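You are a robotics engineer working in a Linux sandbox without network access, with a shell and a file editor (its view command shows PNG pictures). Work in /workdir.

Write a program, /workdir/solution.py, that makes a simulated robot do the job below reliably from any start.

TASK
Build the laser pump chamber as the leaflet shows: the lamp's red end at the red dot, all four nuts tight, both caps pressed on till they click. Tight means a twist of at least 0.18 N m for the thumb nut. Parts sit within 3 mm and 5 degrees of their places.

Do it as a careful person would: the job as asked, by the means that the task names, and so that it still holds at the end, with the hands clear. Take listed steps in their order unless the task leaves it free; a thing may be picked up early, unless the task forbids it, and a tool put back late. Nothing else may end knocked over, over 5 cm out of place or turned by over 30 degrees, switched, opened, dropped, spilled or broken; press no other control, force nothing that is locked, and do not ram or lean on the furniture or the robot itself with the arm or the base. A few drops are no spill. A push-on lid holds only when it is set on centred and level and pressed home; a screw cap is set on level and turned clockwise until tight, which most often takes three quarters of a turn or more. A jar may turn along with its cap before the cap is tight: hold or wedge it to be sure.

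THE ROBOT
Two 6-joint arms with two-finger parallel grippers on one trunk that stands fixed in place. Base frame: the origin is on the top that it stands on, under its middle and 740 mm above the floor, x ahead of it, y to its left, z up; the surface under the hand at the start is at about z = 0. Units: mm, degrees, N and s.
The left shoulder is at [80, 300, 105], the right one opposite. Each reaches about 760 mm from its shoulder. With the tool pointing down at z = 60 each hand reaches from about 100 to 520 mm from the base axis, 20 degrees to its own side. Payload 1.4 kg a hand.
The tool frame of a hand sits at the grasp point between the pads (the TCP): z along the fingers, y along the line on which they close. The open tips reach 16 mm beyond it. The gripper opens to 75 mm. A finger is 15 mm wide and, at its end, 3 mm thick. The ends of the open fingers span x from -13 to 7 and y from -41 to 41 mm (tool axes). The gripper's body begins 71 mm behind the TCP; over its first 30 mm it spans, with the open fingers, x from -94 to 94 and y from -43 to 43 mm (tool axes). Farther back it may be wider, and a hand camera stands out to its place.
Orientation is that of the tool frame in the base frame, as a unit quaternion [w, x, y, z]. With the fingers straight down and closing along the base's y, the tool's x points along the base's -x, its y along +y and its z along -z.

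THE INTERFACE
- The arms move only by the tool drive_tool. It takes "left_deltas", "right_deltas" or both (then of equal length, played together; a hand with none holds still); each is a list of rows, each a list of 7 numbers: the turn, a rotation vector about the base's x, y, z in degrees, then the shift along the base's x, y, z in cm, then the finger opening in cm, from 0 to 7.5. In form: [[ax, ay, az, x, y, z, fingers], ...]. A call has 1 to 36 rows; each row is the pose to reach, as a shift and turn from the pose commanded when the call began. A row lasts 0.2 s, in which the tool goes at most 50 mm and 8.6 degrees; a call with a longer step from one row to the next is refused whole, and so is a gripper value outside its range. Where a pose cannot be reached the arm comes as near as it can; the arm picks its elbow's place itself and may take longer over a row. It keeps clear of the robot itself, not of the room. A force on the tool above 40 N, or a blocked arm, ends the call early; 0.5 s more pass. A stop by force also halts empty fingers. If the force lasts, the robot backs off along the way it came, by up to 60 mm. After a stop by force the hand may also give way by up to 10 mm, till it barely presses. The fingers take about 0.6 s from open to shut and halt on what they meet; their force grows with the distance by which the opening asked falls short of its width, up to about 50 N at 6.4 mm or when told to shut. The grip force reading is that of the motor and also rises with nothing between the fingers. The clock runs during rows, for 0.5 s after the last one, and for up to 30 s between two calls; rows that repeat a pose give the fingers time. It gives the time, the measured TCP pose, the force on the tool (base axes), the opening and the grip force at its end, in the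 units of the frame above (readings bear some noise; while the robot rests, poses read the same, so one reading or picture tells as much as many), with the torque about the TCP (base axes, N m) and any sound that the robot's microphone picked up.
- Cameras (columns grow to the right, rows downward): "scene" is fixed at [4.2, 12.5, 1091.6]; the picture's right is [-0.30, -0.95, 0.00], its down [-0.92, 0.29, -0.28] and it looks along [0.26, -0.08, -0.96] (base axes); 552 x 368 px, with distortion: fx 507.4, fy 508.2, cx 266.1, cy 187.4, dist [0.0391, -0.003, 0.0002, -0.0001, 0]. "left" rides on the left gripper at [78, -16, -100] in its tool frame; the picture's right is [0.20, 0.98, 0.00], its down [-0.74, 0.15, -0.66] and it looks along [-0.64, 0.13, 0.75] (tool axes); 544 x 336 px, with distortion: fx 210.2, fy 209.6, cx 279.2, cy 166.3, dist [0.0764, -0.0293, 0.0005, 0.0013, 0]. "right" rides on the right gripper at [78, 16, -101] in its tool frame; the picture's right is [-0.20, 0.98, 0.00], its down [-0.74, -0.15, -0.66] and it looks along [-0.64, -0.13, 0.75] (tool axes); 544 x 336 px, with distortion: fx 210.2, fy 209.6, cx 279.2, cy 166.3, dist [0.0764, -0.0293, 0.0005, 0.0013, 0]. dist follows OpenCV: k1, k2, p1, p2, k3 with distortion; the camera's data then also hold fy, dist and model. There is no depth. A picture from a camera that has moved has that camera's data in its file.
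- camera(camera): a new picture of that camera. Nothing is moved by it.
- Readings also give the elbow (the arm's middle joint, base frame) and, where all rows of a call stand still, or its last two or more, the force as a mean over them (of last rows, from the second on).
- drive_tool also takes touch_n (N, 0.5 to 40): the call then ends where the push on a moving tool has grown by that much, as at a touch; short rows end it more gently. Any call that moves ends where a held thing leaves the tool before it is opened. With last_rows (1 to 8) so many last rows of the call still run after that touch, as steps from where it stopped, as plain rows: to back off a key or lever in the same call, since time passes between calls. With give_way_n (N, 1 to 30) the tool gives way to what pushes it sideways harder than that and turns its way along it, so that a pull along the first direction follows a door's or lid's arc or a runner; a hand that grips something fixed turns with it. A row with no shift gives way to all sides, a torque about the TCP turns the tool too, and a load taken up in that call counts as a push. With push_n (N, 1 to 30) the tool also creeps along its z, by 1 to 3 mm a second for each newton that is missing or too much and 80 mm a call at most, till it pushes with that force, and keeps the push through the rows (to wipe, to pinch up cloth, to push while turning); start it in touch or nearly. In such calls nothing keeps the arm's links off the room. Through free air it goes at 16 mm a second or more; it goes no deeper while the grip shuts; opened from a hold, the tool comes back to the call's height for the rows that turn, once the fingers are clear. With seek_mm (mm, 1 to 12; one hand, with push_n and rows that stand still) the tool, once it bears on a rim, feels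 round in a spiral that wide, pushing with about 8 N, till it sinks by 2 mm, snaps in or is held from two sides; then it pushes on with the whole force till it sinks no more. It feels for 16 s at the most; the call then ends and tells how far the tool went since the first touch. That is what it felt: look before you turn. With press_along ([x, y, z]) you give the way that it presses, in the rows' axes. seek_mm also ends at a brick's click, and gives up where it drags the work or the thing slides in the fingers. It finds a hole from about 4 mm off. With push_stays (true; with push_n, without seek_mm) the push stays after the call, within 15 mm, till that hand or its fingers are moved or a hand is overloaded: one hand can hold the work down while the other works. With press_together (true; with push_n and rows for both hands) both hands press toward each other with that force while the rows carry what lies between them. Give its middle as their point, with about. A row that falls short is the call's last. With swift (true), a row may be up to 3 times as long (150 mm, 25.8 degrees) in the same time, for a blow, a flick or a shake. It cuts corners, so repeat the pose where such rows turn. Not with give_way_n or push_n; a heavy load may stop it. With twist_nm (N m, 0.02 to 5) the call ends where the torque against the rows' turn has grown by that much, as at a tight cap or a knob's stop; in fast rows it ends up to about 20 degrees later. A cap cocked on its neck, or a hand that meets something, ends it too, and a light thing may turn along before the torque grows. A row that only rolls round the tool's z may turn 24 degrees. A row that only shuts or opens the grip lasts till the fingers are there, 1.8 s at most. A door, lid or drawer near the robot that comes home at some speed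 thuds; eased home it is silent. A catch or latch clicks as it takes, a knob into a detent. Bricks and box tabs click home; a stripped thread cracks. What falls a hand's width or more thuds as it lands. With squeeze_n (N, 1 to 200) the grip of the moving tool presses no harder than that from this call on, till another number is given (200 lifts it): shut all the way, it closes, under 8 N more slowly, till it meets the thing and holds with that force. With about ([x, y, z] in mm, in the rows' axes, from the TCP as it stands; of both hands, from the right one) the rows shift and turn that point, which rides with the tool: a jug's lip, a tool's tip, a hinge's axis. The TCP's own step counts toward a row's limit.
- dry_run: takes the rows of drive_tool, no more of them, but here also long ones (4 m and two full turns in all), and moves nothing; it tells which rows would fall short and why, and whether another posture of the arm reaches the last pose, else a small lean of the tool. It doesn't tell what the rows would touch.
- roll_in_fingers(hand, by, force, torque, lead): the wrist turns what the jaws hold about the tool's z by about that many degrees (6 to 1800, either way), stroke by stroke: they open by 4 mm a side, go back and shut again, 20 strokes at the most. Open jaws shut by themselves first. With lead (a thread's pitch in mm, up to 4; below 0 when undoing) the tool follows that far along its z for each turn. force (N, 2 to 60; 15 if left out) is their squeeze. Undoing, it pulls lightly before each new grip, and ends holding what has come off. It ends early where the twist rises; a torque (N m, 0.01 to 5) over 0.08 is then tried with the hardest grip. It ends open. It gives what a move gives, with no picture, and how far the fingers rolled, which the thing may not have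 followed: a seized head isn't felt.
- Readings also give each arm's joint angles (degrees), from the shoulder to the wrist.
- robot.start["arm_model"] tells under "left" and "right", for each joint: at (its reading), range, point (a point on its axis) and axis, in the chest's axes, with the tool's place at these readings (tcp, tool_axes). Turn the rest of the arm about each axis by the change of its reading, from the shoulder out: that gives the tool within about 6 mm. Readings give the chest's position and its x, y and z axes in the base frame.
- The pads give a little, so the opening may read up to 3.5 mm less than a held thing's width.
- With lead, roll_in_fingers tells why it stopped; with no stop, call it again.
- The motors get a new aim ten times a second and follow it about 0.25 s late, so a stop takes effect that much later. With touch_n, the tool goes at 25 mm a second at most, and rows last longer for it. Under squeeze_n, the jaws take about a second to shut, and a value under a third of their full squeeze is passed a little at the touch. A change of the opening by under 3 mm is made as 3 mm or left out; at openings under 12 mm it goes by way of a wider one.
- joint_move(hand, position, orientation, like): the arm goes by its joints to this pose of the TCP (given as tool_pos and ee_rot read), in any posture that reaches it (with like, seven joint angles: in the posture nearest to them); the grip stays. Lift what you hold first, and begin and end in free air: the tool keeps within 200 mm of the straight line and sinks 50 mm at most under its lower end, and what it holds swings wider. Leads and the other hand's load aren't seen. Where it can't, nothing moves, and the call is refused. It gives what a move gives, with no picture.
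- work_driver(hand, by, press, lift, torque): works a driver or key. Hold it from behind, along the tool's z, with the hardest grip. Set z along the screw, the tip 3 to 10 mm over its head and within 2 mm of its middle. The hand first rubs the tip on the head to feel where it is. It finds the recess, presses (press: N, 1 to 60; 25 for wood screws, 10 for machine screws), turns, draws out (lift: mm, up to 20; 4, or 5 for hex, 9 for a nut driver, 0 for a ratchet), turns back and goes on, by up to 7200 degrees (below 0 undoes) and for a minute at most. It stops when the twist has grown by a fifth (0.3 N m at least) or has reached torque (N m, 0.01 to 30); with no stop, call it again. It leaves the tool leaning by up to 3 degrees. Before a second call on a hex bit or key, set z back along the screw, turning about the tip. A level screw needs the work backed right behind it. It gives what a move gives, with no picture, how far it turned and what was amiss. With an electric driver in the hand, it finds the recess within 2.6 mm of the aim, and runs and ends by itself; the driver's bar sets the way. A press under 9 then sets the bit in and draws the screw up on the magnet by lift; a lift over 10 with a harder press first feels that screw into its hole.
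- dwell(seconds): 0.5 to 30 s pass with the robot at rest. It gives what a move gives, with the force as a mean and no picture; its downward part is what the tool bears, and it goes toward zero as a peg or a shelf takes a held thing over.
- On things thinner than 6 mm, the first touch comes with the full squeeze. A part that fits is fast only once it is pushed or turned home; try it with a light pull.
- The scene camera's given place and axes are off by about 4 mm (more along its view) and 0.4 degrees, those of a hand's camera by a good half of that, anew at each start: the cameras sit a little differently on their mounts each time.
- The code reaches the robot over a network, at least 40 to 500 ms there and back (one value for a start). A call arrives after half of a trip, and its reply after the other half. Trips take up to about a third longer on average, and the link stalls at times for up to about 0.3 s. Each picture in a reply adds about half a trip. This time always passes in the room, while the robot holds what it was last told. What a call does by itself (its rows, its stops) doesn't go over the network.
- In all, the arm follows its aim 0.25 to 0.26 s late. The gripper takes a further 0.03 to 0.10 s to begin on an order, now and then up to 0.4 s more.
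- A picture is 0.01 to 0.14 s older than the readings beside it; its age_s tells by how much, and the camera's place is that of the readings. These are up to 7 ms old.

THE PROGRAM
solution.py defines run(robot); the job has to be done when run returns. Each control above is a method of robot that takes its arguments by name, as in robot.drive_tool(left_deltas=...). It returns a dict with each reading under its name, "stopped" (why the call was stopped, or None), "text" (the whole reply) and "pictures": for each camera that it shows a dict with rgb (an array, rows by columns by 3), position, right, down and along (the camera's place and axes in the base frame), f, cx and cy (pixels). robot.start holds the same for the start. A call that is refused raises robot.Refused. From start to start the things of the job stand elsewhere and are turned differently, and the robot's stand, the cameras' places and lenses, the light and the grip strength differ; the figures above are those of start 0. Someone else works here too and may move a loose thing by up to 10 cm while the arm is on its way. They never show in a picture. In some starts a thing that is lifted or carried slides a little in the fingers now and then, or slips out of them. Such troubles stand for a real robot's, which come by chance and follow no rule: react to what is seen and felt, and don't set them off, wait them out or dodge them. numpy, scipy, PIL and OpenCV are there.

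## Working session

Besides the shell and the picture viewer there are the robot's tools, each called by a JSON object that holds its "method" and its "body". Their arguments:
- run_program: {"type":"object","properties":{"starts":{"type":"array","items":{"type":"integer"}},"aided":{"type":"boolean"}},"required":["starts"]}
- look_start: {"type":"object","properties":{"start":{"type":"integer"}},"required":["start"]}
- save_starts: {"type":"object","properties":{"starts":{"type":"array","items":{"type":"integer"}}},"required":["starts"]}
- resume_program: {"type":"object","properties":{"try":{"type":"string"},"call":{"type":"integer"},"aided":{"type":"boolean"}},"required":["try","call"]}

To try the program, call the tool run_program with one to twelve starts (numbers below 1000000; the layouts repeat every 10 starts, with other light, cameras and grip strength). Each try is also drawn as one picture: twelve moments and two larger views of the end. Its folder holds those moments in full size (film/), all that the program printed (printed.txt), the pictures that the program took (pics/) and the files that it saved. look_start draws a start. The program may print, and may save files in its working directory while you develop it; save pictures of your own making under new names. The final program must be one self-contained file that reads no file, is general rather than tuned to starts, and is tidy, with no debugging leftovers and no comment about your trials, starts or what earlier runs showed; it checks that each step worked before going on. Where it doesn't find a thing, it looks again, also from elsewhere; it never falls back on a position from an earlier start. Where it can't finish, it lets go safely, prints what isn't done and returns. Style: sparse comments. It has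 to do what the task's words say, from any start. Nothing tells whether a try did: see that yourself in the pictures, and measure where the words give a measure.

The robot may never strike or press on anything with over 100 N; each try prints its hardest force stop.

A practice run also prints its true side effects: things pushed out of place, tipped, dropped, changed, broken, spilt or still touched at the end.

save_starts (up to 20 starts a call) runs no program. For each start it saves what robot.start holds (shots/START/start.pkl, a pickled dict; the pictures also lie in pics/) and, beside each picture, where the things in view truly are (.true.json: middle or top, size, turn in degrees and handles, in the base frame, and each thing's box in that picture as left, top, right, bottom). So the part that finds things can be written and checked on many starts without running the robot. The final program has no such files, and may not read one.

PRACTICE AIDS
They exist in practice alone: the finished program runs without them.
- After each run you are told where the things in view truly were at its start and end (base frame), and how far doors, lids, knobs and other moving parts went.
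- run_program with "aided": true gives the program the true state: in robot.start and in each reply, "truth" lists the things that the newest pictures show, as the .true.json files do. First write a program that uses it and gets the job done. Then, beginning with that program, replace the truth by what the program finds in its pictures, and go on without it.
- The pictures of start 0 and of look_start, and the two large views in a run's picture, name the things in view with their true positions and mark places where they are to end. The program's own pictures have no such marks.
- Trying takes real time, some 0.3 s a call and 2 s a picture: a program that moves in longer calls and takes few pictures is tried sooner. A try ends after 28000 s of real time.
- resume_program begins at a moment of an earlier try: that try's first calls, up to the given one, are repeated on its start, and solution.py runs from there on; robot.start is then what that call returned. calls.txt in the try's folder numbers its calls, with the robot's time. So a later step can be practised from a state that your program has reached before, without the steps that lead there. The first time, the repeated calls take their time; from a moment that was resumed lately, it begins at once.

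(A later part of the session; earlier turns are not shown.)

```bash
cd /workdir && cat dev/p3_kin.py dev/p4_arm.py
```

```text
# ---------------------------------------------------------------- kinematics

class Chain:
    """An arm's kinematics, with the errors of its readings as learnt from sightings of the base."""

    # Joint offsets, sag of joints 2 to 5 under gravity, a turn of the camera, a shift and turn of the whole arm.
    TYPICAL = np.array([0, -0.5, -0.45, 0.3, 0, 0, -0.5, -0.3, -0.45, -0.2, 0, -0.1, 0, 0, 0, 0.3, 0])
    SPREAD = np.array([0.4, 0.5, 0.3, 2.5, 2, 2, 0.15, 0.12, 0.2, 0.2, 0.15, 0.15, 0.1, 6, 6, 0.8, 1])
    PLAY = np.array([0.13, 0.08, 0.04, 0.06, 0.07, 0.05])

    def __init__(self, start, side):
        model = start['arm_model'][side]
        ranges = np.array(model['range'], float)
        self.joints = np.flatnonzero(ranges[:, 1] > ranges[:, 0])
        self.low, self.high = ranges[self.joints].T
        self.home = np.array(model['at'], float)[self.joints]
        chest = frame(np.array(start['chest axes']).T, start['chest position'])
        self.points = apply(chest, model['point'])[self.joints]
        self.axes = unit(np.array(model['axis'])[self.joints] @ chest[:3, :3].T)
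        self.tool = chest @ frame(Rotation.from_matrix(np.array(model['tool_axes']).T).as_matrix(), model['tcp'])
        self.screws = np.zeros((6, 4, 4))
        for screw, axis, point in zip(self.screws, self.axes, self.points):
            screw[:3, :3], screw[:3, 3] = np.cross(np.eye(3), axis), np.cross(point, axis)
        self.errors = self.TYPICAL.copy()
        self.sightings = []

    def nominal(self, q):
        """Tool frames as the motors tell them, and their Jacobians, for rows of joint angles."""
        m = np.tile(np.eye(4), (len(q), 1, 1))
        axes, points = [], []
        for screw, axis, point, a in zip(self.screws, self.axes, self.points, np.radians(q - self.home).T):
            axes.append(m[:, :3, :3] @ axis)
            points.append(m[:, :3, :3] @ point + m[:, :3, 3])
            a = a[:, None, None]
            m = m @ (np.eye(4) + np.sin(a) * screw + (1 - np.cos(a)) * (screw @ screw))
        m = m @ self.tool
        axes = np.array(axes)
        return m, np.dstack([np.radians(np.cross(axes, m[:, :3, 3] - points)), axes]).transpose(1, 2, 0)

    def actual(self, q, errors=None):
        errors = self.errors if errors is None else errors
        q = np.vstack([self.home, q])
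        sag = self.nominal(q)[1][:, 2] / 4 * np.r_[0, errors[6:10], 0]
        m, jac = self.nominal(q + errors[:6] + sag)
        m[:, :3, 3] += self.tool[:3, 3] - m[0, :3, 3]
        return at(*errors[13:]) @ m[1:] @ frame(turn(errors[10:13])), jac[1:]

    def solve(self, goals, forward=None, start=None, firmness=4.0, margin=2.5):
        """Joint angles for these tool frames, and by how much each is missed.

        With little firmness the tool leans where a joint would pass its limit.
        """
        goals, forward = np.array(goals), forward or self.actual
        q = np.zeros((len(goals), 6)) + (self.home if start is None else start)
        weight = np.r_[1, 1, 1, [firmness] * 3]
        for _ in range(25):
            m, jac = forward(q)
            miss = offset(m, goals)
            jac = jac * weight[:, None]
            over = q - np.clip(q, self.low + margin, self.high - margin)
            normal = jac.transpose(0, 2, 1) @ jac + np.eye(6) * (0.01 + 2000 * (over != 0))[:, None]
            pull = jac.transpose(0, 2, 1) @ (miss * weight)[..., None] - 2000 * over[..., None]
            step = np.linalg.solve(normal, pull)[..., 0]
            q = q + step * 25 / np.maximum(25, np.abs(step).max(1, keepdims=True))
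            if np.abs(step).max() < 0.003:
                break
        return q, np.abs(offset(forward(q)[0], goals)).max(1)

    def learn(self, q, seen, base, slack=1e-3):
        """Refits the errors to the base as seen in the tool frame; the newest sighting counts most.

        With slack, the base's own place is fitted too. Returns that place.
        """
        self.sightings.append((q, seen))
        qs, poses = (np.array(a) for a in zip(*self.sightings))
        weight = np.tile([1.5, 1.5, 1.5, 3, 3, 4], (len(qs), 1))
        weight[:-1] *= min(1, math.sqrt(8 / len(qs)))
        weight[-1] *= 1 if slack > 1 else 2.5
        spread = np.r_[self.SPREAD, slack, slack, slack]

        def residuals(x):
            place = nudge(base, [x[-3], x[-2], 0, 0, 0, x[-1]])
            miss = offset(self.actual(qs, x[:-3])[0] @ poses, place) * weight
            return np.r_[miss.ravel(), (x - np.r_[self.TYPICAL, 0, 0, 0]) / spread]
        x = least_squares(residuals, np.r_[self.errors, 0, 0, 0], x_scale=spread, max_nfev=8).x
        self.errors = x[:-3]
        return nudge(base, [x[-3], x[-2], 0, 0, 0, x[-1]])


# ---------------------------------------------------------------- arms

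class Retry(Exception):
    """A step went wrong in a way that another go may mend; where is the pose at which a part got lost."""

    def __init__(self, text, where=None):
        super().__init__(text)
        self.where = where


class Arm(Chain):
    """Moves one hand. Poses are where the tool truly is, as far as that has been learnt."""

    STIFFNESS = np.array([85, 85, 85, 10, 9, 9])  # N m per radian
    SWINGS = np.outer(np.repeat([1, -0.75, 0.55, -0.4, 0.25, -0.1, 0], 2), [0.55, 1.2, 1.2, 0.9, 0.7, 0.6])

    def __init__(self, robot, side):
        super().__init__(robot.start, side)
        self.robot, self.side = robot, side
        self.sign = 1 if side == 'left' else -1
        self.q = self.home.copy()
        self.opening, self.clicked = 75.0, False
        self.kind = self.held = self.grey = None
        self.take(robot.start)
        self.aim = self.read
        picture = robot.start['pictures'][side]
        axes = Rotation.from_matrix(np.array([picture['right'], picture['down'], picture['along']]).T)
        self.mount = inv(self.read) @ frame(axes.as_matrix(), picture['position'])

    def take(self, reply):
        w, x, y, z = reply[self.side + '_ee_rot']
        self.read = frame(Rotation.from_quat([x, y, z, w]).as_matrix(), reply[self.side + '_tool_pos'])
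        rough = np.array(reply[self.side + '_joint angles'])[self.joints]
        motors = self.solve([self.read], self.nominal, rough, margin=-20)[0][0]
        self.q = np.clip(self.q, motors - self.PLAY, motors + self.PLAY)
        self.gap, self.torque = reply[self.side + '_finger_gap'], reply[self.side + '_moment'][2]
        self.force = np.array(reply[self.side + '_contact_force'])
        self.stopped, self.short = reply['stopped'], 'out of reach' in reply['text']
        self.clicked |= any(sound in str(reply.get('heard')) for sound in ('snap', 'click'))
        if reply.get('heard') or self.stopped or self.short:
            note('EVENT', reply.get('heard'), str(self.stopped)[:90], self.short)
        if self.stopped or self.short:
            self.aim = self.read
        if self.kind and self.gap < 4:
            kind, self.kind = self.kind, None
            raise Retry(f'the {kind.name} slipped out of the fingers', self.pose @ self.held)

    @property
    def pose(self):
        return self.actual([self.q])[0][0]

    def call(self, control, deltas, **options):
        rows = [[*map(float, d[3:]), *map(float, d[:3] / 10), self.opening / 10] for d in deltas]
        try:
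            return control(**{self.side + '_deltas': rows}, **options)
        except self.robot.Refused as refusal:
            raise Retry(f'a move was refused: {refusal}') from None

    def drive(self, path, in_touch=False, **options):
        """One call. In free air each call makes up for the lag of the last; in touch that would pile up force."""
        lead = self.PLAY * np.tanh(np.diff(np.vstack([self.q, path]), axis=0) / 0.05)
        frames = self.nominal(path + lead)[0]
        deltas = list(offset(self.aim if in_touch else self.read, frames))
        reply = self.call(self.robot.drive_tool, deltas + deltas[-1:], **options)
        self.q, self.aim = path[-1] - 2 * lead[-1], frames[-1]
        self.take(reply)

    def play(self, path, speed=30, **options):
        """Drives through rows of joint angles at about speed mm a row."""
        path = np.vstack([self.q, path])
        frames = self.nominal(path)[0]
        steps = offset(frames[:-1], frames[1:])
        cost = np.max([np.linalg.norm(steps[:, :3], axis=1) / speed, np.linalg.norm(steps[:, 3:], axis=1) / 6,
                       np.abs(np.diff(path, axis=0)).max(1) / 9], 0)
        done = np.r_[0, np.cumsum(cost + 1e-6)]
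        n = math.ceil(done[-1] * 1.25)
        t = np.arange(1, n + 1) / n
        t = done[-1] * (t - 0.24 * np.sin(2 * math.pi * t) / (2 * math.pi))
        rows = np.array([np.interp(t, done, joint) for joint in path.T]).T
        for i in range(0, n, 35):
            self.drive(rows[i:i + 35], **options)
            if self.stopped or self.short:
                break

    def reaches(self, poses):
        """Whether the arm gets through these poses without meeting the robot itself."""
        stops = self.solve(poses, firmness=1)[0]
        path = np.vstack([np.linspace(self.q, stops[0], 8)[1:], stops[1:]])
        return 'meet' not in self.call(self.robot.dry_run, offset(self.read, self.nominal(path)[0]))['text']

    def near(self, poses):
        return self.solve(poses, start=self.q, firmness=2, margin=1.5)[0]

    def line(self, goal, speed=20, **options):
        """Goes straight to a pose; the tool leans if it has to."""
        start = self.pose
        step = offset(start, goal)
        n = 1 + int(norm(step) / 15)
        self.play(self.near([nudge(start, step * (i + 1) / n) for i in range(n)]), speed, **options)

    def settle(self, goal, within):
        for _ in range(2):
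            miss = offset(self.pose, goal)
            if norm(miss[:2]) > within or abs(miss[2]) > 2 * within or norm(miss[3:]) > 1.2 * within:
                self.line(goal)

    def centre(self, goal):
        """Comes to rest at a nearby pose in dying swings, which leaves no joint held off by its friction."""
        self.drive(self.near([goal]) + self.SWINGS)

    def rub(self, pose, widths, heights, heading=0.0):
        """Sweeps to and fro through a pose, in ever other directions, while sinking."""
        t = np.arange(1, 36)
        sweep = np.linspace(*widths, 35) * np.sin(t * math.pi / 3.5)
        z = np.interp(t, (0, 27, 35), heights)
        shifts = np.c_[sweep * np.cos(heading + 0.2 * t), sweep * np.sin(heading + 0.2 * t), z]
        self.drive(self.near([at(*shift) @ pose for shift in shifts]), in_touch=True)

    def bear(self, pose, forces):
        """Pushes straight down at a pose, a force a row, by loading each joint's spring with its share."""
        q = self.near([pose])
        levers = -np.degrees(self.nominal(q)[1][0, 2]) / 1000
        self.drive(q + np.degrees(np.outer(forces, levers / self.STIFFNESS)), in_touch=True)

    def grip(self, opening, squeeze=200):
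        self.opening = float(min(opening, 75))
        self.take(self.call(self.robot.drive_tool, np.zeros((2, 6)), squeeze_n=squeeze))

    def look(self):
        view = View(self.robot.camera(camera=self.side)['pictures'][self.side])
        view.q, view.gap = self.q, self.gap
        if self.grey is not None:
            self.prepare(view)
        return view

    def prepare(self, view):
        view.pose = self.actual([view.q])[0][0] @ self.mount
        view.free &= ~view.silhouette(hand_solids(view.gap), inv(self.mount), 3)
        view.classify(self.grey)

    def find_mount(self, views):
        """Fits the camera's place on the hand to the fingers, which stand out in the mean of the pictures."""
        view = copy.copy(views[0])
        view.image = np.mean([v.image for v in views], 0)
        fingers = finger_edges(75)
        starts = [(0, 0, 0)] + list(itertools.product((-2.5, 2.5), repeat=3))
        x, share = max((view.fit(lambda x: [(fingers, inv(nudge(self.mount, x)), True)], [2.5] * 3 + [0.15] * 3,
                                 (10, 6, 4, 3, 2, 2), [*s, 0, 0, 0]) for s in starts), key=lambda r: r[1])
        note('mount', share, x)
        if share > 0.6:
            self.mount = nudge(self.mount, x)
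```

```bash
cd /workdir && cat dev/p5_world.py
```

```text
# ---------------------------------------------------------------- the table

class Seat:
    """A place in the assembly, in the base's frame; found is where its part was last seen."""

    def __init__(self, kind, x, y, z, name=''):
        self.kind, self.local, self.found = kind, at(x, y, z), None
        self.name = f'{name} {kind.name}'.strip()


class Table:
    """Where the base, the loose parts and the obstacles are."""

    def __init__(self):
        self.base, self.floating = None, True
        self.leaflet = 520.0
        self.sightings = []  # (quality, kind, pose)
        self.rests = []
        self.random = np.random.default_rng(0)
        sides = (('right', -54), ('left', 54))
        self.seats = [Seat(SADDLE, 0, y, 0, side) for side, y in sides]
        self.seats += [Seat(FLAT, 0, 0, 0), Seat(ROD, 13, 0, 23.5), Seat(LAMP, -13, 0, 23.5), Seat(ARCH, 0, 0, 10)]
        self.seats += [Seat(CLAMP, 0, y, 24, side) for side, y in sides] + [Seat(COVER, 0, 0, 42)]
        self.seats += [Seat(NUT, x, y, 50, f"{'far' if x > 0 else 'near'} {'left' if y > 0 else 'right'}") for x, y in STUDS]
        self.seats += [Seat(kind, *SPOTS[colour]) for colour, kind in CAPS.items()]

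    def assembly(self, base=None):
        base = self.base if base is None else base
        return [(BASE, base)] + [(s.kind.shape, base @ s.found) for s in self.seats if s.found is not None]

    def loose(self):
        """The best sightings that fit together, no more of a kind than are still to be built in."""
        chosen = []
        for _, kind, pose in sorted(self.sightings, key=lambda s: -s[0]):
            wanted = sum(s.kind is kind and s.found is None for s in self.seats)
            if sum(k is kind for k, _ in chosen) < wanted and not any(overlap(kind, pose, *c) for c in chosen):
                chosen.append((kind, pose))
        return chosen

    def poses(self, kind):
        return [pose for k, pose in self.loose() if k is kind]

    def forget(self, kind, pose):
        self.sightings = [s for s in self.sightings if not overlap(kind, pose, *s[1:])]

    def find_base(self, arm, view):
        """Finds the base from scratch by its blue and its orange disc."""
        fits = []
        for blue, orange in itertools.product(view.blobs('blue', PLATE), view.blobs('orange', PLATE)):
            d = blue - orange
            if abs(norm(d) - 214) < 30 and d[1] > 0:
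                guess = at(*(blue + orange) / 2, math.degrees(math.atan2(-d[0], d[1]))) @ at(-30, 0)
                x, share = self.best_fit(view, lambda x: [(BASE, inv(view.pose) @ nudge(guess, x), True)],
                                         np.array([6, 6, 6, 3.5, 3.5, 3]), 40, (12, 8, 5, 3, 2, 2))
                fits.append((share, nudge(guess, x)))
        share, seen = max(fits, key=lambda f: f[0], default=(0, None))
        if share > 0.5:
            if self.base is None:
                self.base = at(*seen[:2, 3], PLATE, yaw_of(seen))
            self.learn(arm, view, seen)
        return share > 0.5

    def best_fit(self, view, items, sigma, tries, reaches=(6, 4, 3, 2), enough=0.68):
        best = (np.zeros(len(sigma)), 0.0)
        for i in range(tries):
            start = self.random.normal(size=len(sigma)) * sigma * 0.6 * (i > 0)
            best = max(best, view.fit(items, sigma, reaches, start), key=lambda r: r[1])
            if best[1] > enough:
                break
        return view.fit(items, sigma, (2,), best[0])

    def learn(self, arm, view, seen):
        in_tool = arm.mount @ inv(view.pose) @ seen
        self.base = arm.learn(view.q, in_tool, self.base, 100 if self.floating else 1e-3)
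        tool = arm.actual([view.q])[0][0]
        view.pose = tool @ arm.mount
        return tool @ in_tool

    def sight_base(self, arm, view, slack=1.0, extra=()):
        """Improves the arm's model from the base, if that is in view. Returns the base as seen."""
        hiding = [(shape, inv(view.pose) @ m, False) for shape, m in extra]
        if arm.kind:
            hiding.append((arm.kind.shape, inv(arm.mount) @ arm.held, False))

        def items(x):
            return [(s, inv(view.pose) @ m, s is BASE) for s, m in self.assembly(nudge(self.base, x))] + hiding
        now = items(np.zeros(6))
        if len(view.outline(BASE, now[0][1], [o[:2] for o in now[1:]])[0]) < 70 or norm(now[0][1][:3, 3]) > 300:
            return None
        x, share = self.best_fit(view, items, slack * np.array([2, 2, 2, 0.6, 0.6, 0.5]), 5, enough=0.6)
        if share < 0.6 or norm(x) > 3: note('base', share, x)
        return self.learn(arm, view, nudge(self.base, x)) if share > 0.45 else None

    def find_leaflet(self, views):
        feet = []
        for view in views:
            white = view.from_above(view.colours['grey'] | view.colours['white'], 0)
            rows = np.flatnonzero(((white > 0.7).sum(1) * CELL > 130) & (GRID[:, 0, 0] > self.base[0, 3] + 130))
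            feet += list(GRID[rows[:1], 0, 0])
        if feet:
            self.leaflet = float(np.percentile(feet, 25))

    def scan(self, view, kinds=None):
        """Takes up the loose parts that a picture shows, and drops the sightings that it belies."""
        view = copy.copy(view)
        camera = inv(view.pose)
        view.free = view.free & ~view.silhouette([corners((self.leaflet, -330, 0), (800, 290, 0))], camera)
        for shape, m in self.assembly():
            view.hide(shape, camera @ m)
        found = []
        for kind in kinds or dict.fromkeys(s.kind for s in self.seats if s.found is None):
            for guess in view.search(kind, at(0, 0, 20 if kind.axis == 1 else 0), 6 if kind is NUT else 3):
                x, share = view.fit(lambda x: [(kind.shape, camera @ nudge(guess, x), True)],
                                    [5, 5, 1.5, 0.3, 0.3, 6], (6, 4, 3, 2))
                pose = nudge(guess, x)
                quality = share * np.prod(view.filling(kind, camera @ pose))
                if quality > 0.27:
                    found.append((quality * min(1, 270 / norm(pose[:3, 3] - view.pose[:3, 3])), kind, pose))
        fresh = []
        for quality, kind, pose in sorted(found, key=lambda f: -f[0] * len(f[1].points) ** 0.15):
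            if view.filling(kind, camera @ pose)[0] > 0.4:
                fresh.append((quality, kind, pose))
                view.hide(kind.shape, camera @ pose)
        for sighting in self.sightings:
            seen, right = view.filling(sighting[1], camera @ sighting[2])
            if seen < 0.6 or right > 0.3 or norm(sighting[2][:3, 3] - view.pose[:3, 3]) > 350:
                fresh.append(sighting)
        self.sightings = fresh

    def heights(self, without=None, floor=0.0):
        """A map of what stands on the table, in millimetre cells."""
        x, y = np.ogrid[0:800, -600:600]
        top = np.where((y > -330) & (y < 290), np.maximum(floor, 1.3 * (x - self.leaflet)), floor).astype(np.float32)
        things = [(k.shape, m) for k, m in self.loose() if without is None or not overlap(k, m, *without)]
        for shape, m in self.assembly() + things:
            for _, points in shape.solids:
                points = apply(m, points)
                lo, hi = np.clip([points[:, :2].min(0), points[:, :2].max(0) + 2] + MAP_ORIGIN, 0, top.shape).astype(int)
                patch = np.zeros(hi - lo, np.float32)
                hull = cv2.convexHull((8 * (points[:, :2] + MAP_ORIGIN - lo)[:, ::-1]).astype(np.int32))
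                if patch.size:
                    cv2.fillConvexPoly(patch, hull, points[:, 2].max(), shift=3)
                    np.maximum(top[lo[0]:hi[0], lo[1]:hi[1]], patch, out=top[lo[0]:hi[0], lo[1]:hi[1]])
        return top


MAP_ORIGIN = np.array([0, 600])


def overlap(kind_a, a, kind_b, b):
    def covers(kind, m, other):
        return (np.abs(apply(inv(m), other[:3, 3])[:2]) < np.abs(kind.points[:, :2]).max(0) + 4).all()
    return covers(kind_a, a, b) or covers(kind_b, b, a)


def widened(heights, by):
    return cv2.dilate(heights, cv2.getStructuringElement(cv2.MORPH_ELLIPSE, (2 * by + 1,) * 2))


def headroom(heights, poses, points):
    """How far the lowest of the points stands over the map, for each of the poses."""
    world = points @ poses[:, :3, :3].transpose(0, 2, 1) + poses[:, None, :3, 3]
    cells = np.clip((world[..., :2] + MAP_ORIGIN).round(), 0, np.array(heights.shape) - 1).astype(int)
    return (world[..., 2] - heights[cells[..., 0], cells[..., 1]]).min(1)
```

```bash
cd /workdir && cat dev/p6_job.py
```

```text
# ---------------------------------------------------------------- the job

SURVEY = [(385, 280, 118, 0, 3), (225, 260, 140, 0, -3), (225, 130, 135, 0, 0), (335, 54, 115, 0, 3),
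          (335, 40, 114, 40, 0), (335, 70, 115, -90, 8), (345, 0, 115, -45, 12), (420, 60, 125, -20, 12), (430, 220, 130, 0, 15)]
FURTHER = [(300, 400, 125, 0, 0), (400, 400, 125, 0, 10), (300, 170, 125, 90, 0), (220, 60, 125, -70, 0), (200, 420, 125, 60, 0)]
PARK = (330, 340, 125, 0, 0)
LEANS = (0, 5, 10, 15, 20, 25, 30, -8, -16)
Plan = collections.namedtuple('Plan', 'cost arm kind pose width take put')


def station(arm, x, y, z, yaw, pitch):
    return tool_pose(x, arm.sign * y, z, arm.sign * yaw, pitch)


class Job:
    def __init__(self, robot):
        self.robot = robot
        self.table = Table()
        self.arms = [Arm(robot, 'right'), Arm(robot, 'left')]

    def survey(self):
        table = self.table
        seen = []
        for arm in self.arms:
            views = []
            for place in SURVEY:
                arm.line(station(arm, *place), 35)
                views.append(arm.look())
            arm.line(station(arm, *PARK), 35)
            arm.find_mount(views)
            arm.grey = np.log(np.median(views[1].image) + 4)
            for view in views:
                arm.prepare(view)
            views = views[3:] + views[:3]
            table.floating = table.base is None
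            if not any(table.find_base(arm, view) for view in views[:3]):
                raise Retry('the base was not found')
            for view in views[1:]:
                arm.prepare(view)
                table.sight_base(arm, view, 1.5)
            table.floating = False

            def colour(box, m):
                return np.log(4 + np.median(np.vstack(
                    [v.image[v.free & v.silhouette([box], inv(v.pose) @ m)] for v in views]), 0))
            plate = colour(corners((-25, -95, 0), (25, 95, 0)), table.base)
            arm.grey = plate - plate.mean() + colour(corners((150, -420, 0), (510, 370, 0)), np.eye(4)).mean()
            for view in views:
                arm.prepare(view)
            seen += views
        table.find_leaflet(seen)
        for view in seen:
            table.scan(view)
        note('world', table.base[:3, 3], table.leaflet, [(k.name, m[:3, 3].round().tolist(), round(yaw_of(m))) for k, m in table.loose()])

    def search(self, kind, where):
        """Looks for a part from one place after another, beginning near where it was lost."""
        stops = [(arm, station(arm, *place)) for arm in self.arms for place in SURVEY + FURTHER]
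        if where is not None:
            stops.sort(key=lambda stop: norm(apply(stop[1], (-30, 0, 0))[:2] - where[:2, 3]))
        for arm, pose in stops:
            if self.table.poses(kind):
                return
            self.travel(arm, pose, 75)
            view = arm.look()
            self.table.sight_base(arm, view)
            self.table.scan(view)
            note('search', arm.side, pose[:3, 3], len(self.table.poses(kind)))

    # ------------------------------------------------------------ moving about

    def travel(self, arm, goal, opening=None):
        """Goes to a pose by the lowest way that clears everything."""
        self.make_way(arm)
        self.go(arm, goal, opening)

    def make_way(self, arm):
        for other in self.arms:
            if other is not arm and other.sign * other.pose[1, 3] < 300:
                self.park(other)

    def park(self, arm):
        self.go(arm, station(arm, *PARK))

    def go(self, arm, goal, opening=None):
        end = arm.solve([goal], firmness=1)[0][0]
        points = hand_points(round(max(arm.gap, opening or 0)))
        if arm.kind:
            points = np.vstack([points, apply(arm.held, arm.kind.points)])
        heights = widened(self.table.heights(floor=28), 11)
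        step = offset(arm.pose, goal)
        qs = np.linspace(arm.q, end, 3 + int(norm(step[:3]) / 12 + np.abs(end - arm.q).max() / 5))
        ground = arm.actual(qs)[0]
        lifts = np.zeros(len(qs))
        apart = np.abs(np.subtract.outer(*[np.arange(len(qs))] * 2))
        for _ in range(5):
            path = arm.solve([raised(m, z) for m, z in zip(ground, lifts)], start=qs, firmness=0.5)[0]
            short = 9 - headroom(heights, arm.actual(path)[0], points)
            if short.max() < 1:
                break
            lifts = np.maximum(lifts, (lifts + short - 7 * np.maximum(apart - 2, 0)).max(1))
        rise = arm.solve([raised(ground[0], z) for z in np.linspace(0, lifts[0], 4)[1:]], start=arm.q, firmness=0.5)[0]
        fall = arm.solve([raised(ground[-1], z) for z in np.linspace(lifts[-1], 0, 4)[1:]], start=end, firmness=0.5)[0]
        if opening and lifts[0] > 5:
            arm.play(rise)
            rise = rise[-1:]
        arm.opening = float(opening or arm.opening)
        arm.play(np.vstack([rise, path, fall]), 32)
        miss = offset(arm.pose, arm.actual([end])[0][0])
        if norm(miss) > 6: note('arrived', miss, arm.force)
        if arm.stopped or norm(miss) > 12:
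            raise Retry(f'the {arm.side} arm was held up on its way')

    # ------------------------------------------------------------ planning

    def maps(self, without=None):
        floor = min(0, apply(without[1], without[0].points)[:, 2].min()) if without else 0
        heights = self.table.heights(without, floor)
        return [widened(heights, by) for by in (1, 2, 4, 7)]

    def costs(self, arm, tools, rise, gap, maps):
        """What speaks against each tool pose: joints near their limits, or little room for the hand."""
        body = (tools @ [-22, 0, -70, 1])[:, :2]
        cost = np.maximum(0, 135 - np.linalg.norm(body - arm.points[0, :2], axis=1)) / 6
        for poses in (tools, raised(tools, rise)):
            q, miss = arm.solve(poses)
            margin = np.minimum(q - arm.low, arm.high - q).min(1)
            cost += np.where(miss > 0.2, np.inf, 0.7 * np.maximum(0, 8 - margin) + np.abs(q[:, 5]) / 150)
        for heights, price in zip(maps, (np.inf, 5, 2, 1)):
            open_ = np.flatnonzero(np.isfinite(cost))
            cost[open_] += np.where(headroom(heights, tools[open_], hand_points(gap)) < 1.5, price, 0)
        return cost

    def plans(self, kind, pose, goal):
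        """The ways to take a part from pose to goal."""
        maps = self.maps((kind, pose))
        for arm, (index, (point, yaw, width)) in itertools.product(self.arms, enumerate(kind.grips)):
            leans = [(lean, flip) for lean in LEANS for flip in ((0, 180) if len(kind.spins) == 1 or point[0] else (0,))]
            grasps = np.array([at(*point) @ tool_pose(0, 0, 5.5 * abs(math.sin(math.radians(lean))), yaw + flip, lean)
                               @ at(0, 0, -16) for lean, flip in leans])
            total = np.array([0.15 * abs(lean) + 0.3 * index for lean, _ in leans])
            choice = []
            for place, rise, gap in ((pose, 30, width + 16), (goal, kind.entry + 7, width + 9)):
                tools = place @ np.array(kind.spins) @ grasps[:, None]
                cost = self.costs(arm, tools.reshape(-1, 4, 4), rise, gap, maps).reshape(len(grasps), -1)
                if kind is NUT and place is goal:
                    stroke = np.maximum.accumulate([np.roll(cost, i, 1) for i in range(12)])
                    cost = stroke[4] + 0.5 * np.isinf(stroke).sum(0)
                total += cost.min(1) + abs(place[1, 3] - 300 * arm.sign) / 200
                choice.append(tools[np.arange(len(tools)), cost.argmin(1)])
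            for i in np.flatnonzero(np.isfinite(total)):
                yield Plan(total[i], arm, kind, pose, width, choice[0][i], choice[1][i])

    def choose(self, plans, whim):
        for plan in sorted(plans, key=lambda p: p.cost + whim * self.table.random.random())[:30]:
            self.make_way(plan.arm)
            if plan.arm.reaches([raised(plan.take, 38), plan.take, raised(plan.take, 38), raised(plan.put, 40), plan.put]):
                note('plan', plan.kind.name, plan.cost, plan.arm.side, 180 - tilt(plan.take), (inv(plan.pose) @ plan.take)[:3, 3], yaw_of(plan.take), yaw_of(plan.put))
                return plan
        return None

    # ------------------------------------------------------------ picking

    def refit(self, view, kind, pose, sigma, others=(), tries=4):
        """Fits a part near where it is thought to be. Returns its pose and how well the picture agrees."""
        camera = inv(view.pose)
        hiding = [(shape, camera @ m, False) for shape, m in others]
        x, share = self.table.best_fit(view, lambda x: [(kind.shape, camera @ nudge(pose, x), True)] + hiding,
                                       np.array(sigma, float), tries)
        seen, right = view.filling(kind, camera @ nudge(pose, x))
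        note('refit', kind.name, share, seen, right, x, truth(view, kind, nudge(pose, x)))
        shot(view, [(kind.shape, camera @ nudge(pose, x), True)] + hiding)
        return kind.align(nudge(pose, x), pose), share if right > 0.2 or seen < 0.15 or share > 0.6 else 0

    def pick(self, plan):
        table, arm, kind, pose = self.table, plan.arm, plan.kind, plan.pose
        grasp = inv(pose) @ plan.take
        self.travel(arm, raised(plan.take, 38), min(75, plan.width + 30))
        view = arm.look()
        table.sight_base(arm, view)
        found, share = self.refit(view, kind, pose, [4, 4, 1.5, 0.4, 0.4, 3], table.assembly())
        table.forget(kind, pose)
        if share < 0.4:
            table.scan(view)
            raise Retry(f'the {kind.name} is not where it was', pose)
        arm.opening = float(plan.width + 16)
        arm.line(raised(found @ grasp, 24))
        arm.line(raised(found @ grasp, 1), touch_n=12)
        miss = offset(arm.pose, found @ grasp)
        pose, share = self.refit(arm.look(), kind, found, [1.5, 1.5, 1, 0.3, 0.3, 1], table.assembly())
        if share < 0.35 or norm(miss) > 8:
            arm.line(raised(arm.pose, 30))
            raise Retry(f'the {kind.name} did not come between the fingers', found)
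        arm.settle(pose @ grasp, 0.8)
        arm.grip(0, kind.squeeze)
        note('gripped', miss, offset(arm.pose, pose @ grasp), arm.gap)
        if abs(arm.gap - plan.width + 0.7) > 3:
            arm.grip(plan.width + 16)
            arm.line(raised(arm.pose, 30))
            raise Retry(f'the fingers did not close on the {kind.name}', pose)
        held = inv(arm.pose) @ pose
        arm.kind, arm.held, arm.match = kind, nudge(held, offset(held, inv(grasp)) * [0, 1, 0, 1, 0, 1]), 0
        self.origin = pose
        arm.line(raised(arm.pose, 28))
        self.check_hold(arm, arm.look())

    def check_hold(self, arm, view, others=()):
        """Finds how the part sits in the fingers, where it may have slid."""
        kind, camera = arm.kind, inv(arm.mount)
        hiding = [(shape, inv(view.pose) @ m, False) for shape, m in others]

        def items(x):
            return [(kind.shape, camera @ nudge(arm.held, x), True)] + hiding
        x, share = self.table.best_fit(view, items, np.array([1, 0.5, 0.7, 0.6, 1.5, 0.6]), 4)
        if share < max(0.5, 0.85 * arm.match):
            slid, better = self.table.best_fit(view, items, np.array([6, 0.5, 6, 0.6, 10, 0.6]), 30, enough=0.7)
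            note('  wide', x, share, slid, better)
            if better > share + 0.08:
                x, share = slid, better
        arm.held, arm.match = nudge(arm.held, x), share
        note('hold', kind.name, share, x, arm.gap, truth(view, kind, view.pose @ camera @ arm.held))
        shot(view, items(np.zeros(6)))

    # ------------------------------------------------------------ placing

    def sight_seat(self, arm, local):
        """The tool pose that seats the held part, from one picture of both the part and the base."""
        view = arm.look()
        base = self.table.sight_base(arm, view)
        base = self.table.base if base is None else base
        self.check_hold(arm, view, self.table.assembly(base))
        return base @ arm.kind.align(local, inv(base) @ arm.pose @ arm.held) @ inv(arm.held)

    def lower(self, arm, goal):
        """Lets the held part down to its seat, and rubs it in where it catches."""
        def height():
            return arm.pose[2, 3] - goal[2, 3]
        depth = arm.kind.depth
        arm.line(raised(goal, arm.kind.entry + 4), 10)
        for level in arm.kind.catches:
            if height() > level - 2.5:
                arm.line(raised(goal, level - 5), 10, in_touch=True, touch_n=12)
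                note('  down', level, offset(arm.pose, goal))
            for rubs in range(5):
                if height() < max(level - 3.5, depth + 2.2):
                    break
                if rubs == 4:
                    return False
                arm.rub(raised(goal, height()), (4 + rubs, 4 + rubs), (1.5, -3, -6), rubs)
                note('  rub', level, offset(arm.pose, goal))
        if height() > depth + 6:
            arm.line(raised(goal, depth + 2), 10, in_touch=True, touch_n=12)
        arm.rub(raised(goal, depth), (5, 2), (2, -2, -3.5))
        note('  home', offset(arm.pose, goal))
        return height() < depth + 3

    def is_seated(self, arm, seat):
        miss = offset(arm.pose @ inv(self.sight_seat(arm, seat.local)) @ self.table.base @ seat.local,
                      self.table.base @ seat.local)
        note('  seated', miss)
        return norm(miss[:2]) < 2 and miss[2] > -2 and norm(miss[3:]) < 3

    def press_on(self, arm, goal):
        """Presses a cap ever harder till it clicks."""
        pose, force = raised(goal, 1), 3
        while not arm.clicked and force < 36 and not arm.stopped:
            arm.bear(pose, np.linspace(force, force + 5.5, 4))
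            force += 5.5
            note('  press', force, offset(arm.pose, goal), arm.force)
            pose = nudge(pose, offset(arm.pose, goal) * [0, 0, 0, 1, 1, 0])
        if not arm.stopped:
            arm.bear(pose, np.linspace(force, 0, 4))
        return arm.clicked

    def stroke(self, arm, nut):
        """Tool poses for the longest clockwise turn of the held nut, and which of them is the present one."""
        tools = np.array([nut @ at(0, 0, 0, 7.5 * i) @ inv(arm.held) for i in range(24, -25, -1)])
        blocked = np.flatnonzero(np.isinf(self.costs(arm, tools, 3, 35, self.maps())))
        first, last = max(blocked[blocked < 24], default=-1) + 1, min(blocked[blocked > 24], default=49)
        first = max(first, last - 26)
        return tools[first:last], 24 - first

    def start_thread(self, arm, goal):
        """Turns a nut into its thread, and tries with a light pull whether it has taken."""
        tools, now = self.stroke(arm, raised(goal @ arm.held, 3))
        note('  window', len(tools), now)
        arm.drive(arm.near(tools[now:]), in_touch=True)
        start = arm.pose
        arm.bear(start, (-3, -6, -9, -9))
        rise = arm.pose[2, 3] - start[2, 3]
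        arm.bear(start, (-4, 0))
        note('  pulled', rise)
        return rise < 6

    def tighten(self, arm, tools):
        """Runs the nut down stroke by stroke. Returns the torque that it then took."""
        path = arm.near(tools)
        turned, drag = 0, []
        while turned < 9 * 360:
            arm.grip(35)
            arm.line(tools[-1])
            arm.drive(path[::-1])
            arm.settle(tools[0], 1.5)
            if turned > 6.3 * 360 or drag[-1:] == [None]:
                torque = self.torque_up(arm, path, np.median([0.04] + [d for d in drag[:6] if d is not None]))
                if torque > 0.26:
                    return torque
            arm.grip(0, 28)
            if arm.gap < 20:
                break
            arm.drive(path, in_touch=True, twist_nm=0.15)
            drag.append(None if arm.stopped else arm.torque)
            turned += 7.5 * np.abs(path - arm.q).max(1).argmin() + 1
            note('  stroke', turned, arm.torque, arm.gap, offset(arm.pose, tools[-1]))
        return 0

    def torque_up(self, arm, path, drag):
        """Twists on slowly with the hardest grip. Returns the torque reached beyond the wrist's own drag."""
        arm.grip(0)
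        readings = [0]
        for t in np.arange(0.4, min(4.1, len(path) - 1), 0.4):
            arm.drive(np.array([[np.interp(t, range(len(path)), joint) for joint in path.T]]), in_touch=True)
            readings.append(arm.torque - drag)
            if min(readings[-2:]) > 0.33:
                break
        note('  torque', drag, np.array(readings) * 10)
        arm.line(arm.pose, in_touch=True)
        return np.mean(readings[-2:])

    def let_go(self, arm, rise):
        arm.kind = None
        arm.line(arm.pose, in_touch=True)
        arm.grip(arm.gap + 9)
        arm.line(raised(arm.pose, rise))

    def place(self, arm, seat, tool):
        table, kind = self.table, seat.kind
        goal = table.base @ kind.align(seat.local, inv(table.base) @ tool @ arm.held) @ inv(arm.held)
        hover = raised(goal, kind.entry + 12)
        self.travel(arm, hover)
        arm.clicked = False
        for _ in range(4):
            arm.centre(hover)
            goal = self.sight_seat(arm, seat.local)
            if np.isinf(self.costs(arm, goal[None], kind.entry, round(arm.gap), self.maps()[:1])[0]):
                note('  BLOCKED', 180 - tilt(goal), goal[2, 3])
            if self.lower(arm, goal) and (self.is_seated(arm, seat) if kind.axis != 2 else
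                                          (self.start_thread if kind is NUT else self.press_on)(arm, goal)):
                break
            note('  AGAIN', truth(arm.look(), kind, arm.pose @ arm.held))
            arm.line(raised(arm.pose, hover[2, 3] - arm.pose[2, 3]), 10, in_touch=True)
            arm.line(hover)
        else:
            raise Retry(f'the {kind.name} does not go into its seat')
        seat.found = kind.align(seat.local, inv(table.base) @ arm.pose @ arm.held)
        if kind is NUT:
            arm.kind = None
            tools = self.stroke(arm, raised(goal @ arm.held, 2.5))[0]
            seat.torque = self.tighten(arm, tools)
        self.let_go(arm, kind.entry + 16)
        self.check_seat(arm, seat)

    def check_seat(self, arm, seat):
        table, kind, local = self.table, seat.kind, seat.found
        view = arm.look()
        base = table.sight_base(arm, view)
        seat.found = None
        pose, share = self.refit(view, kind, (table.base if base is None else base) @ local, [1.5, 1.5, 2, 1, 1, 1],
                                 table.assembly(base))
        note('PLACED', seat.name, share, base is not None, offset(local, inv(table.base if base is None else base) @ pose), truth(view, kind, None))
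        seat.found = local

    def put_back(self, arm):
        """Sets the held part down where it came from."""
        goal = self.origin @ inv(arm.held)
        self.travel(arm, raised(goal, 25))
        arm.line(raised(goal, -3), touch_n=8)
        self.table.sightings.append((0.3, arm.kind, self.origin))
        self.let_go(arm, 30)

    def install(self, seat):
        table, kind, where = self.table, seat.kind, None
        for attempt in range(7):
            try:
                for arm in self.arms:
                    if arm.kind:
                        self.put_back(arm)
                self.search(kind, where)
                if not table.poses(kind):
                    print(f'The {kind.name} is nowhere to be seen.')
                    return False
                plan = self.choose([plan for pose in table.poses(kind)
                                    for plan in self.plans(kind, pose, table.base @ seat.local)], 2 * attempt)
                if plan is None:
                    where = table.poses(kind)[0]
                    table.forget(kind, where)
                    raise Retry(f'the {kind.name} cannot be gripped where it seems to lie', where)
                self.pick(plan)
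                self.place(plan.arm, seat, plan.put)
                return True
            except Retry as trouble:
                print(f'Trouble with the {seat.name}: {trouble}.')
                where = trouble.where if trouble.where is not None else where
                if seat.found is not None:
                    return True
        return False

    def work(self):
        if self.table.base is None:
            self.survey()
        for seat in self.table.seats:
            if seat.found is None:
                checkpoint(self)
                if not self.install(seat):
                    break
        for arm in self.arms:
            self.park(arm)
        print('Not done:', [seat.name for seat in self.table.seats if seat.found is None])


def run(robot):
    Job(robot).work()
```

```bash
cd /workdir && cat sol.sh solution.py; ls dev runs; cat dev/lab.py; cat dev/sv.py; cat rp.sh
```

```text
#!/bin/bash
# sol.sh [run call [extra]] : write the dev stub
cd /workdir
echo "import sys;sys.path.insert(0,'/workdir/dev')
import devrun" > solution.py
if [ -z "$1" ]; then echo "def run(robot):devrun.main(robot)" >> solution.py
else echo "def run(robot):devrun.main(robot,${3:-None},('$1',$2))" >> solution.py; fi
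import sys;sys.path.insert(0,'/workdir/dev')
import devrun
def run(robot):devrun.main(robot)
dev:
__pycache__
bundle.py
d1.py
devrun.py
kin.py
lab.py
models0.py
models1.py
p1_geom.py
p2_vis.py
p3_kin.py
p4_arm.py
p5_world.py
p6_job.py
sv.py
tr.py
vis.py
x1.py
x2.py
x3.py
x4.py
z.py

runs:
002_start3
003_start0
004_start18
005_start0
005_start1
005_start17
005_start18
005_start19
005_start2
005_start3
005_start4
005_start5
005_start6
006_start18
007_start18
008_start18
009_start0
009_start18
009_start3
010_start0
010_start18
011_start18
012_start0
013_start0
013_start18
013_start2
014_start0
014_start18
015_start0
016_start18
017_start18
018_start0
018_start18
019_start0
019_start18
019_start2
import sys,glob,pickle,time
sys.path.insert(0,'/workdir/dev');sys.path.insert(0,'/workdir')
for f in sorted(glob.glob('/workdir/dev/p[0-9]_*.py')):exec(compile(open(f).read(),f,'exec'))
from mont import mont
np.set_printoptions(suppress=True,linewidth=200,precision=2)
S=[0,1,2,3,4,5,6,17,18,19]
def tool(r,side):q=r[side+'_ee_rot'];return frame(Rotation.from_quat([*q[1:],q[0]]).as_matrix(),r[side+'_tool_pos'])
def cam(p):return frame(Rotation.from_matrix(np.array([p['right'],p['down'],p['along']]).T).as_matrix(),p['position'])
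def draw(v,items,sc=2,col=(255,255,0)):
    im=cv2.resize(v.image.clip(0,255).astype(np.uint8),None,fx=sc,fy=sc,interpolation=cv2.INTER_CUBIC)
    for i,(sh,m,f) in enumerate(items):
        if f:
            p,px,n=v.outline(sh,m,[o[:2] for o in items[:i]+items[i+1:]])
            if len(p)==0:continue
            e,w=v.snap(px,n,2)
            for a,ee,ww in zip(px,e,w):
                c=(0,255,0) if ww>.4 and abs(ee)<.6 else (255,0,0) if ww>.4 else (0,120,255)
                cv2.circle(im,tuple(int(t) for t in ((a+.5)*sc-.5).round()),0 if sc<3 else 1,c,-1)
    return im[...,::-1]
# survey replay: returns job + views
import sys;sys.path.insert(0,'/workdir/dev')
import devrun,glob,pickle
devrun.load();globals().update({k:v for k,v in devrun.G.items() if not k.startswith('__')})
def survey(d):
    devrun.N[0]=0;devrun.LOG.clear();R=devrun.Replay(d);job=Job(R);V=[]
    scan=Table.scan;Table.scan=lambda s,v,*a:V.append(v)
    try:job.survey()
    finally:Table.scan=scan
    return job,V,R
#!/bin/bash
# rp.sh run from to [cols scale] : replay and show shots between calls
export OMP_NUM_THREADS=1; python3 dev/devrun.py $(ls -d runs/$1* | head -1) $3 $2 >/dev/null 2>/tmp/err.txt
F=$(ls /tmp/shots/* | awk -F'[/_]' -v a=$2 -v b=$3 '$4+0>=a && $4+0<=b'); echo $F | wc -w; tail -3 /tmp/err.txt
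python3 mont.py v/a.png ${4:-3} ${5:-0.5} 0 $F
```

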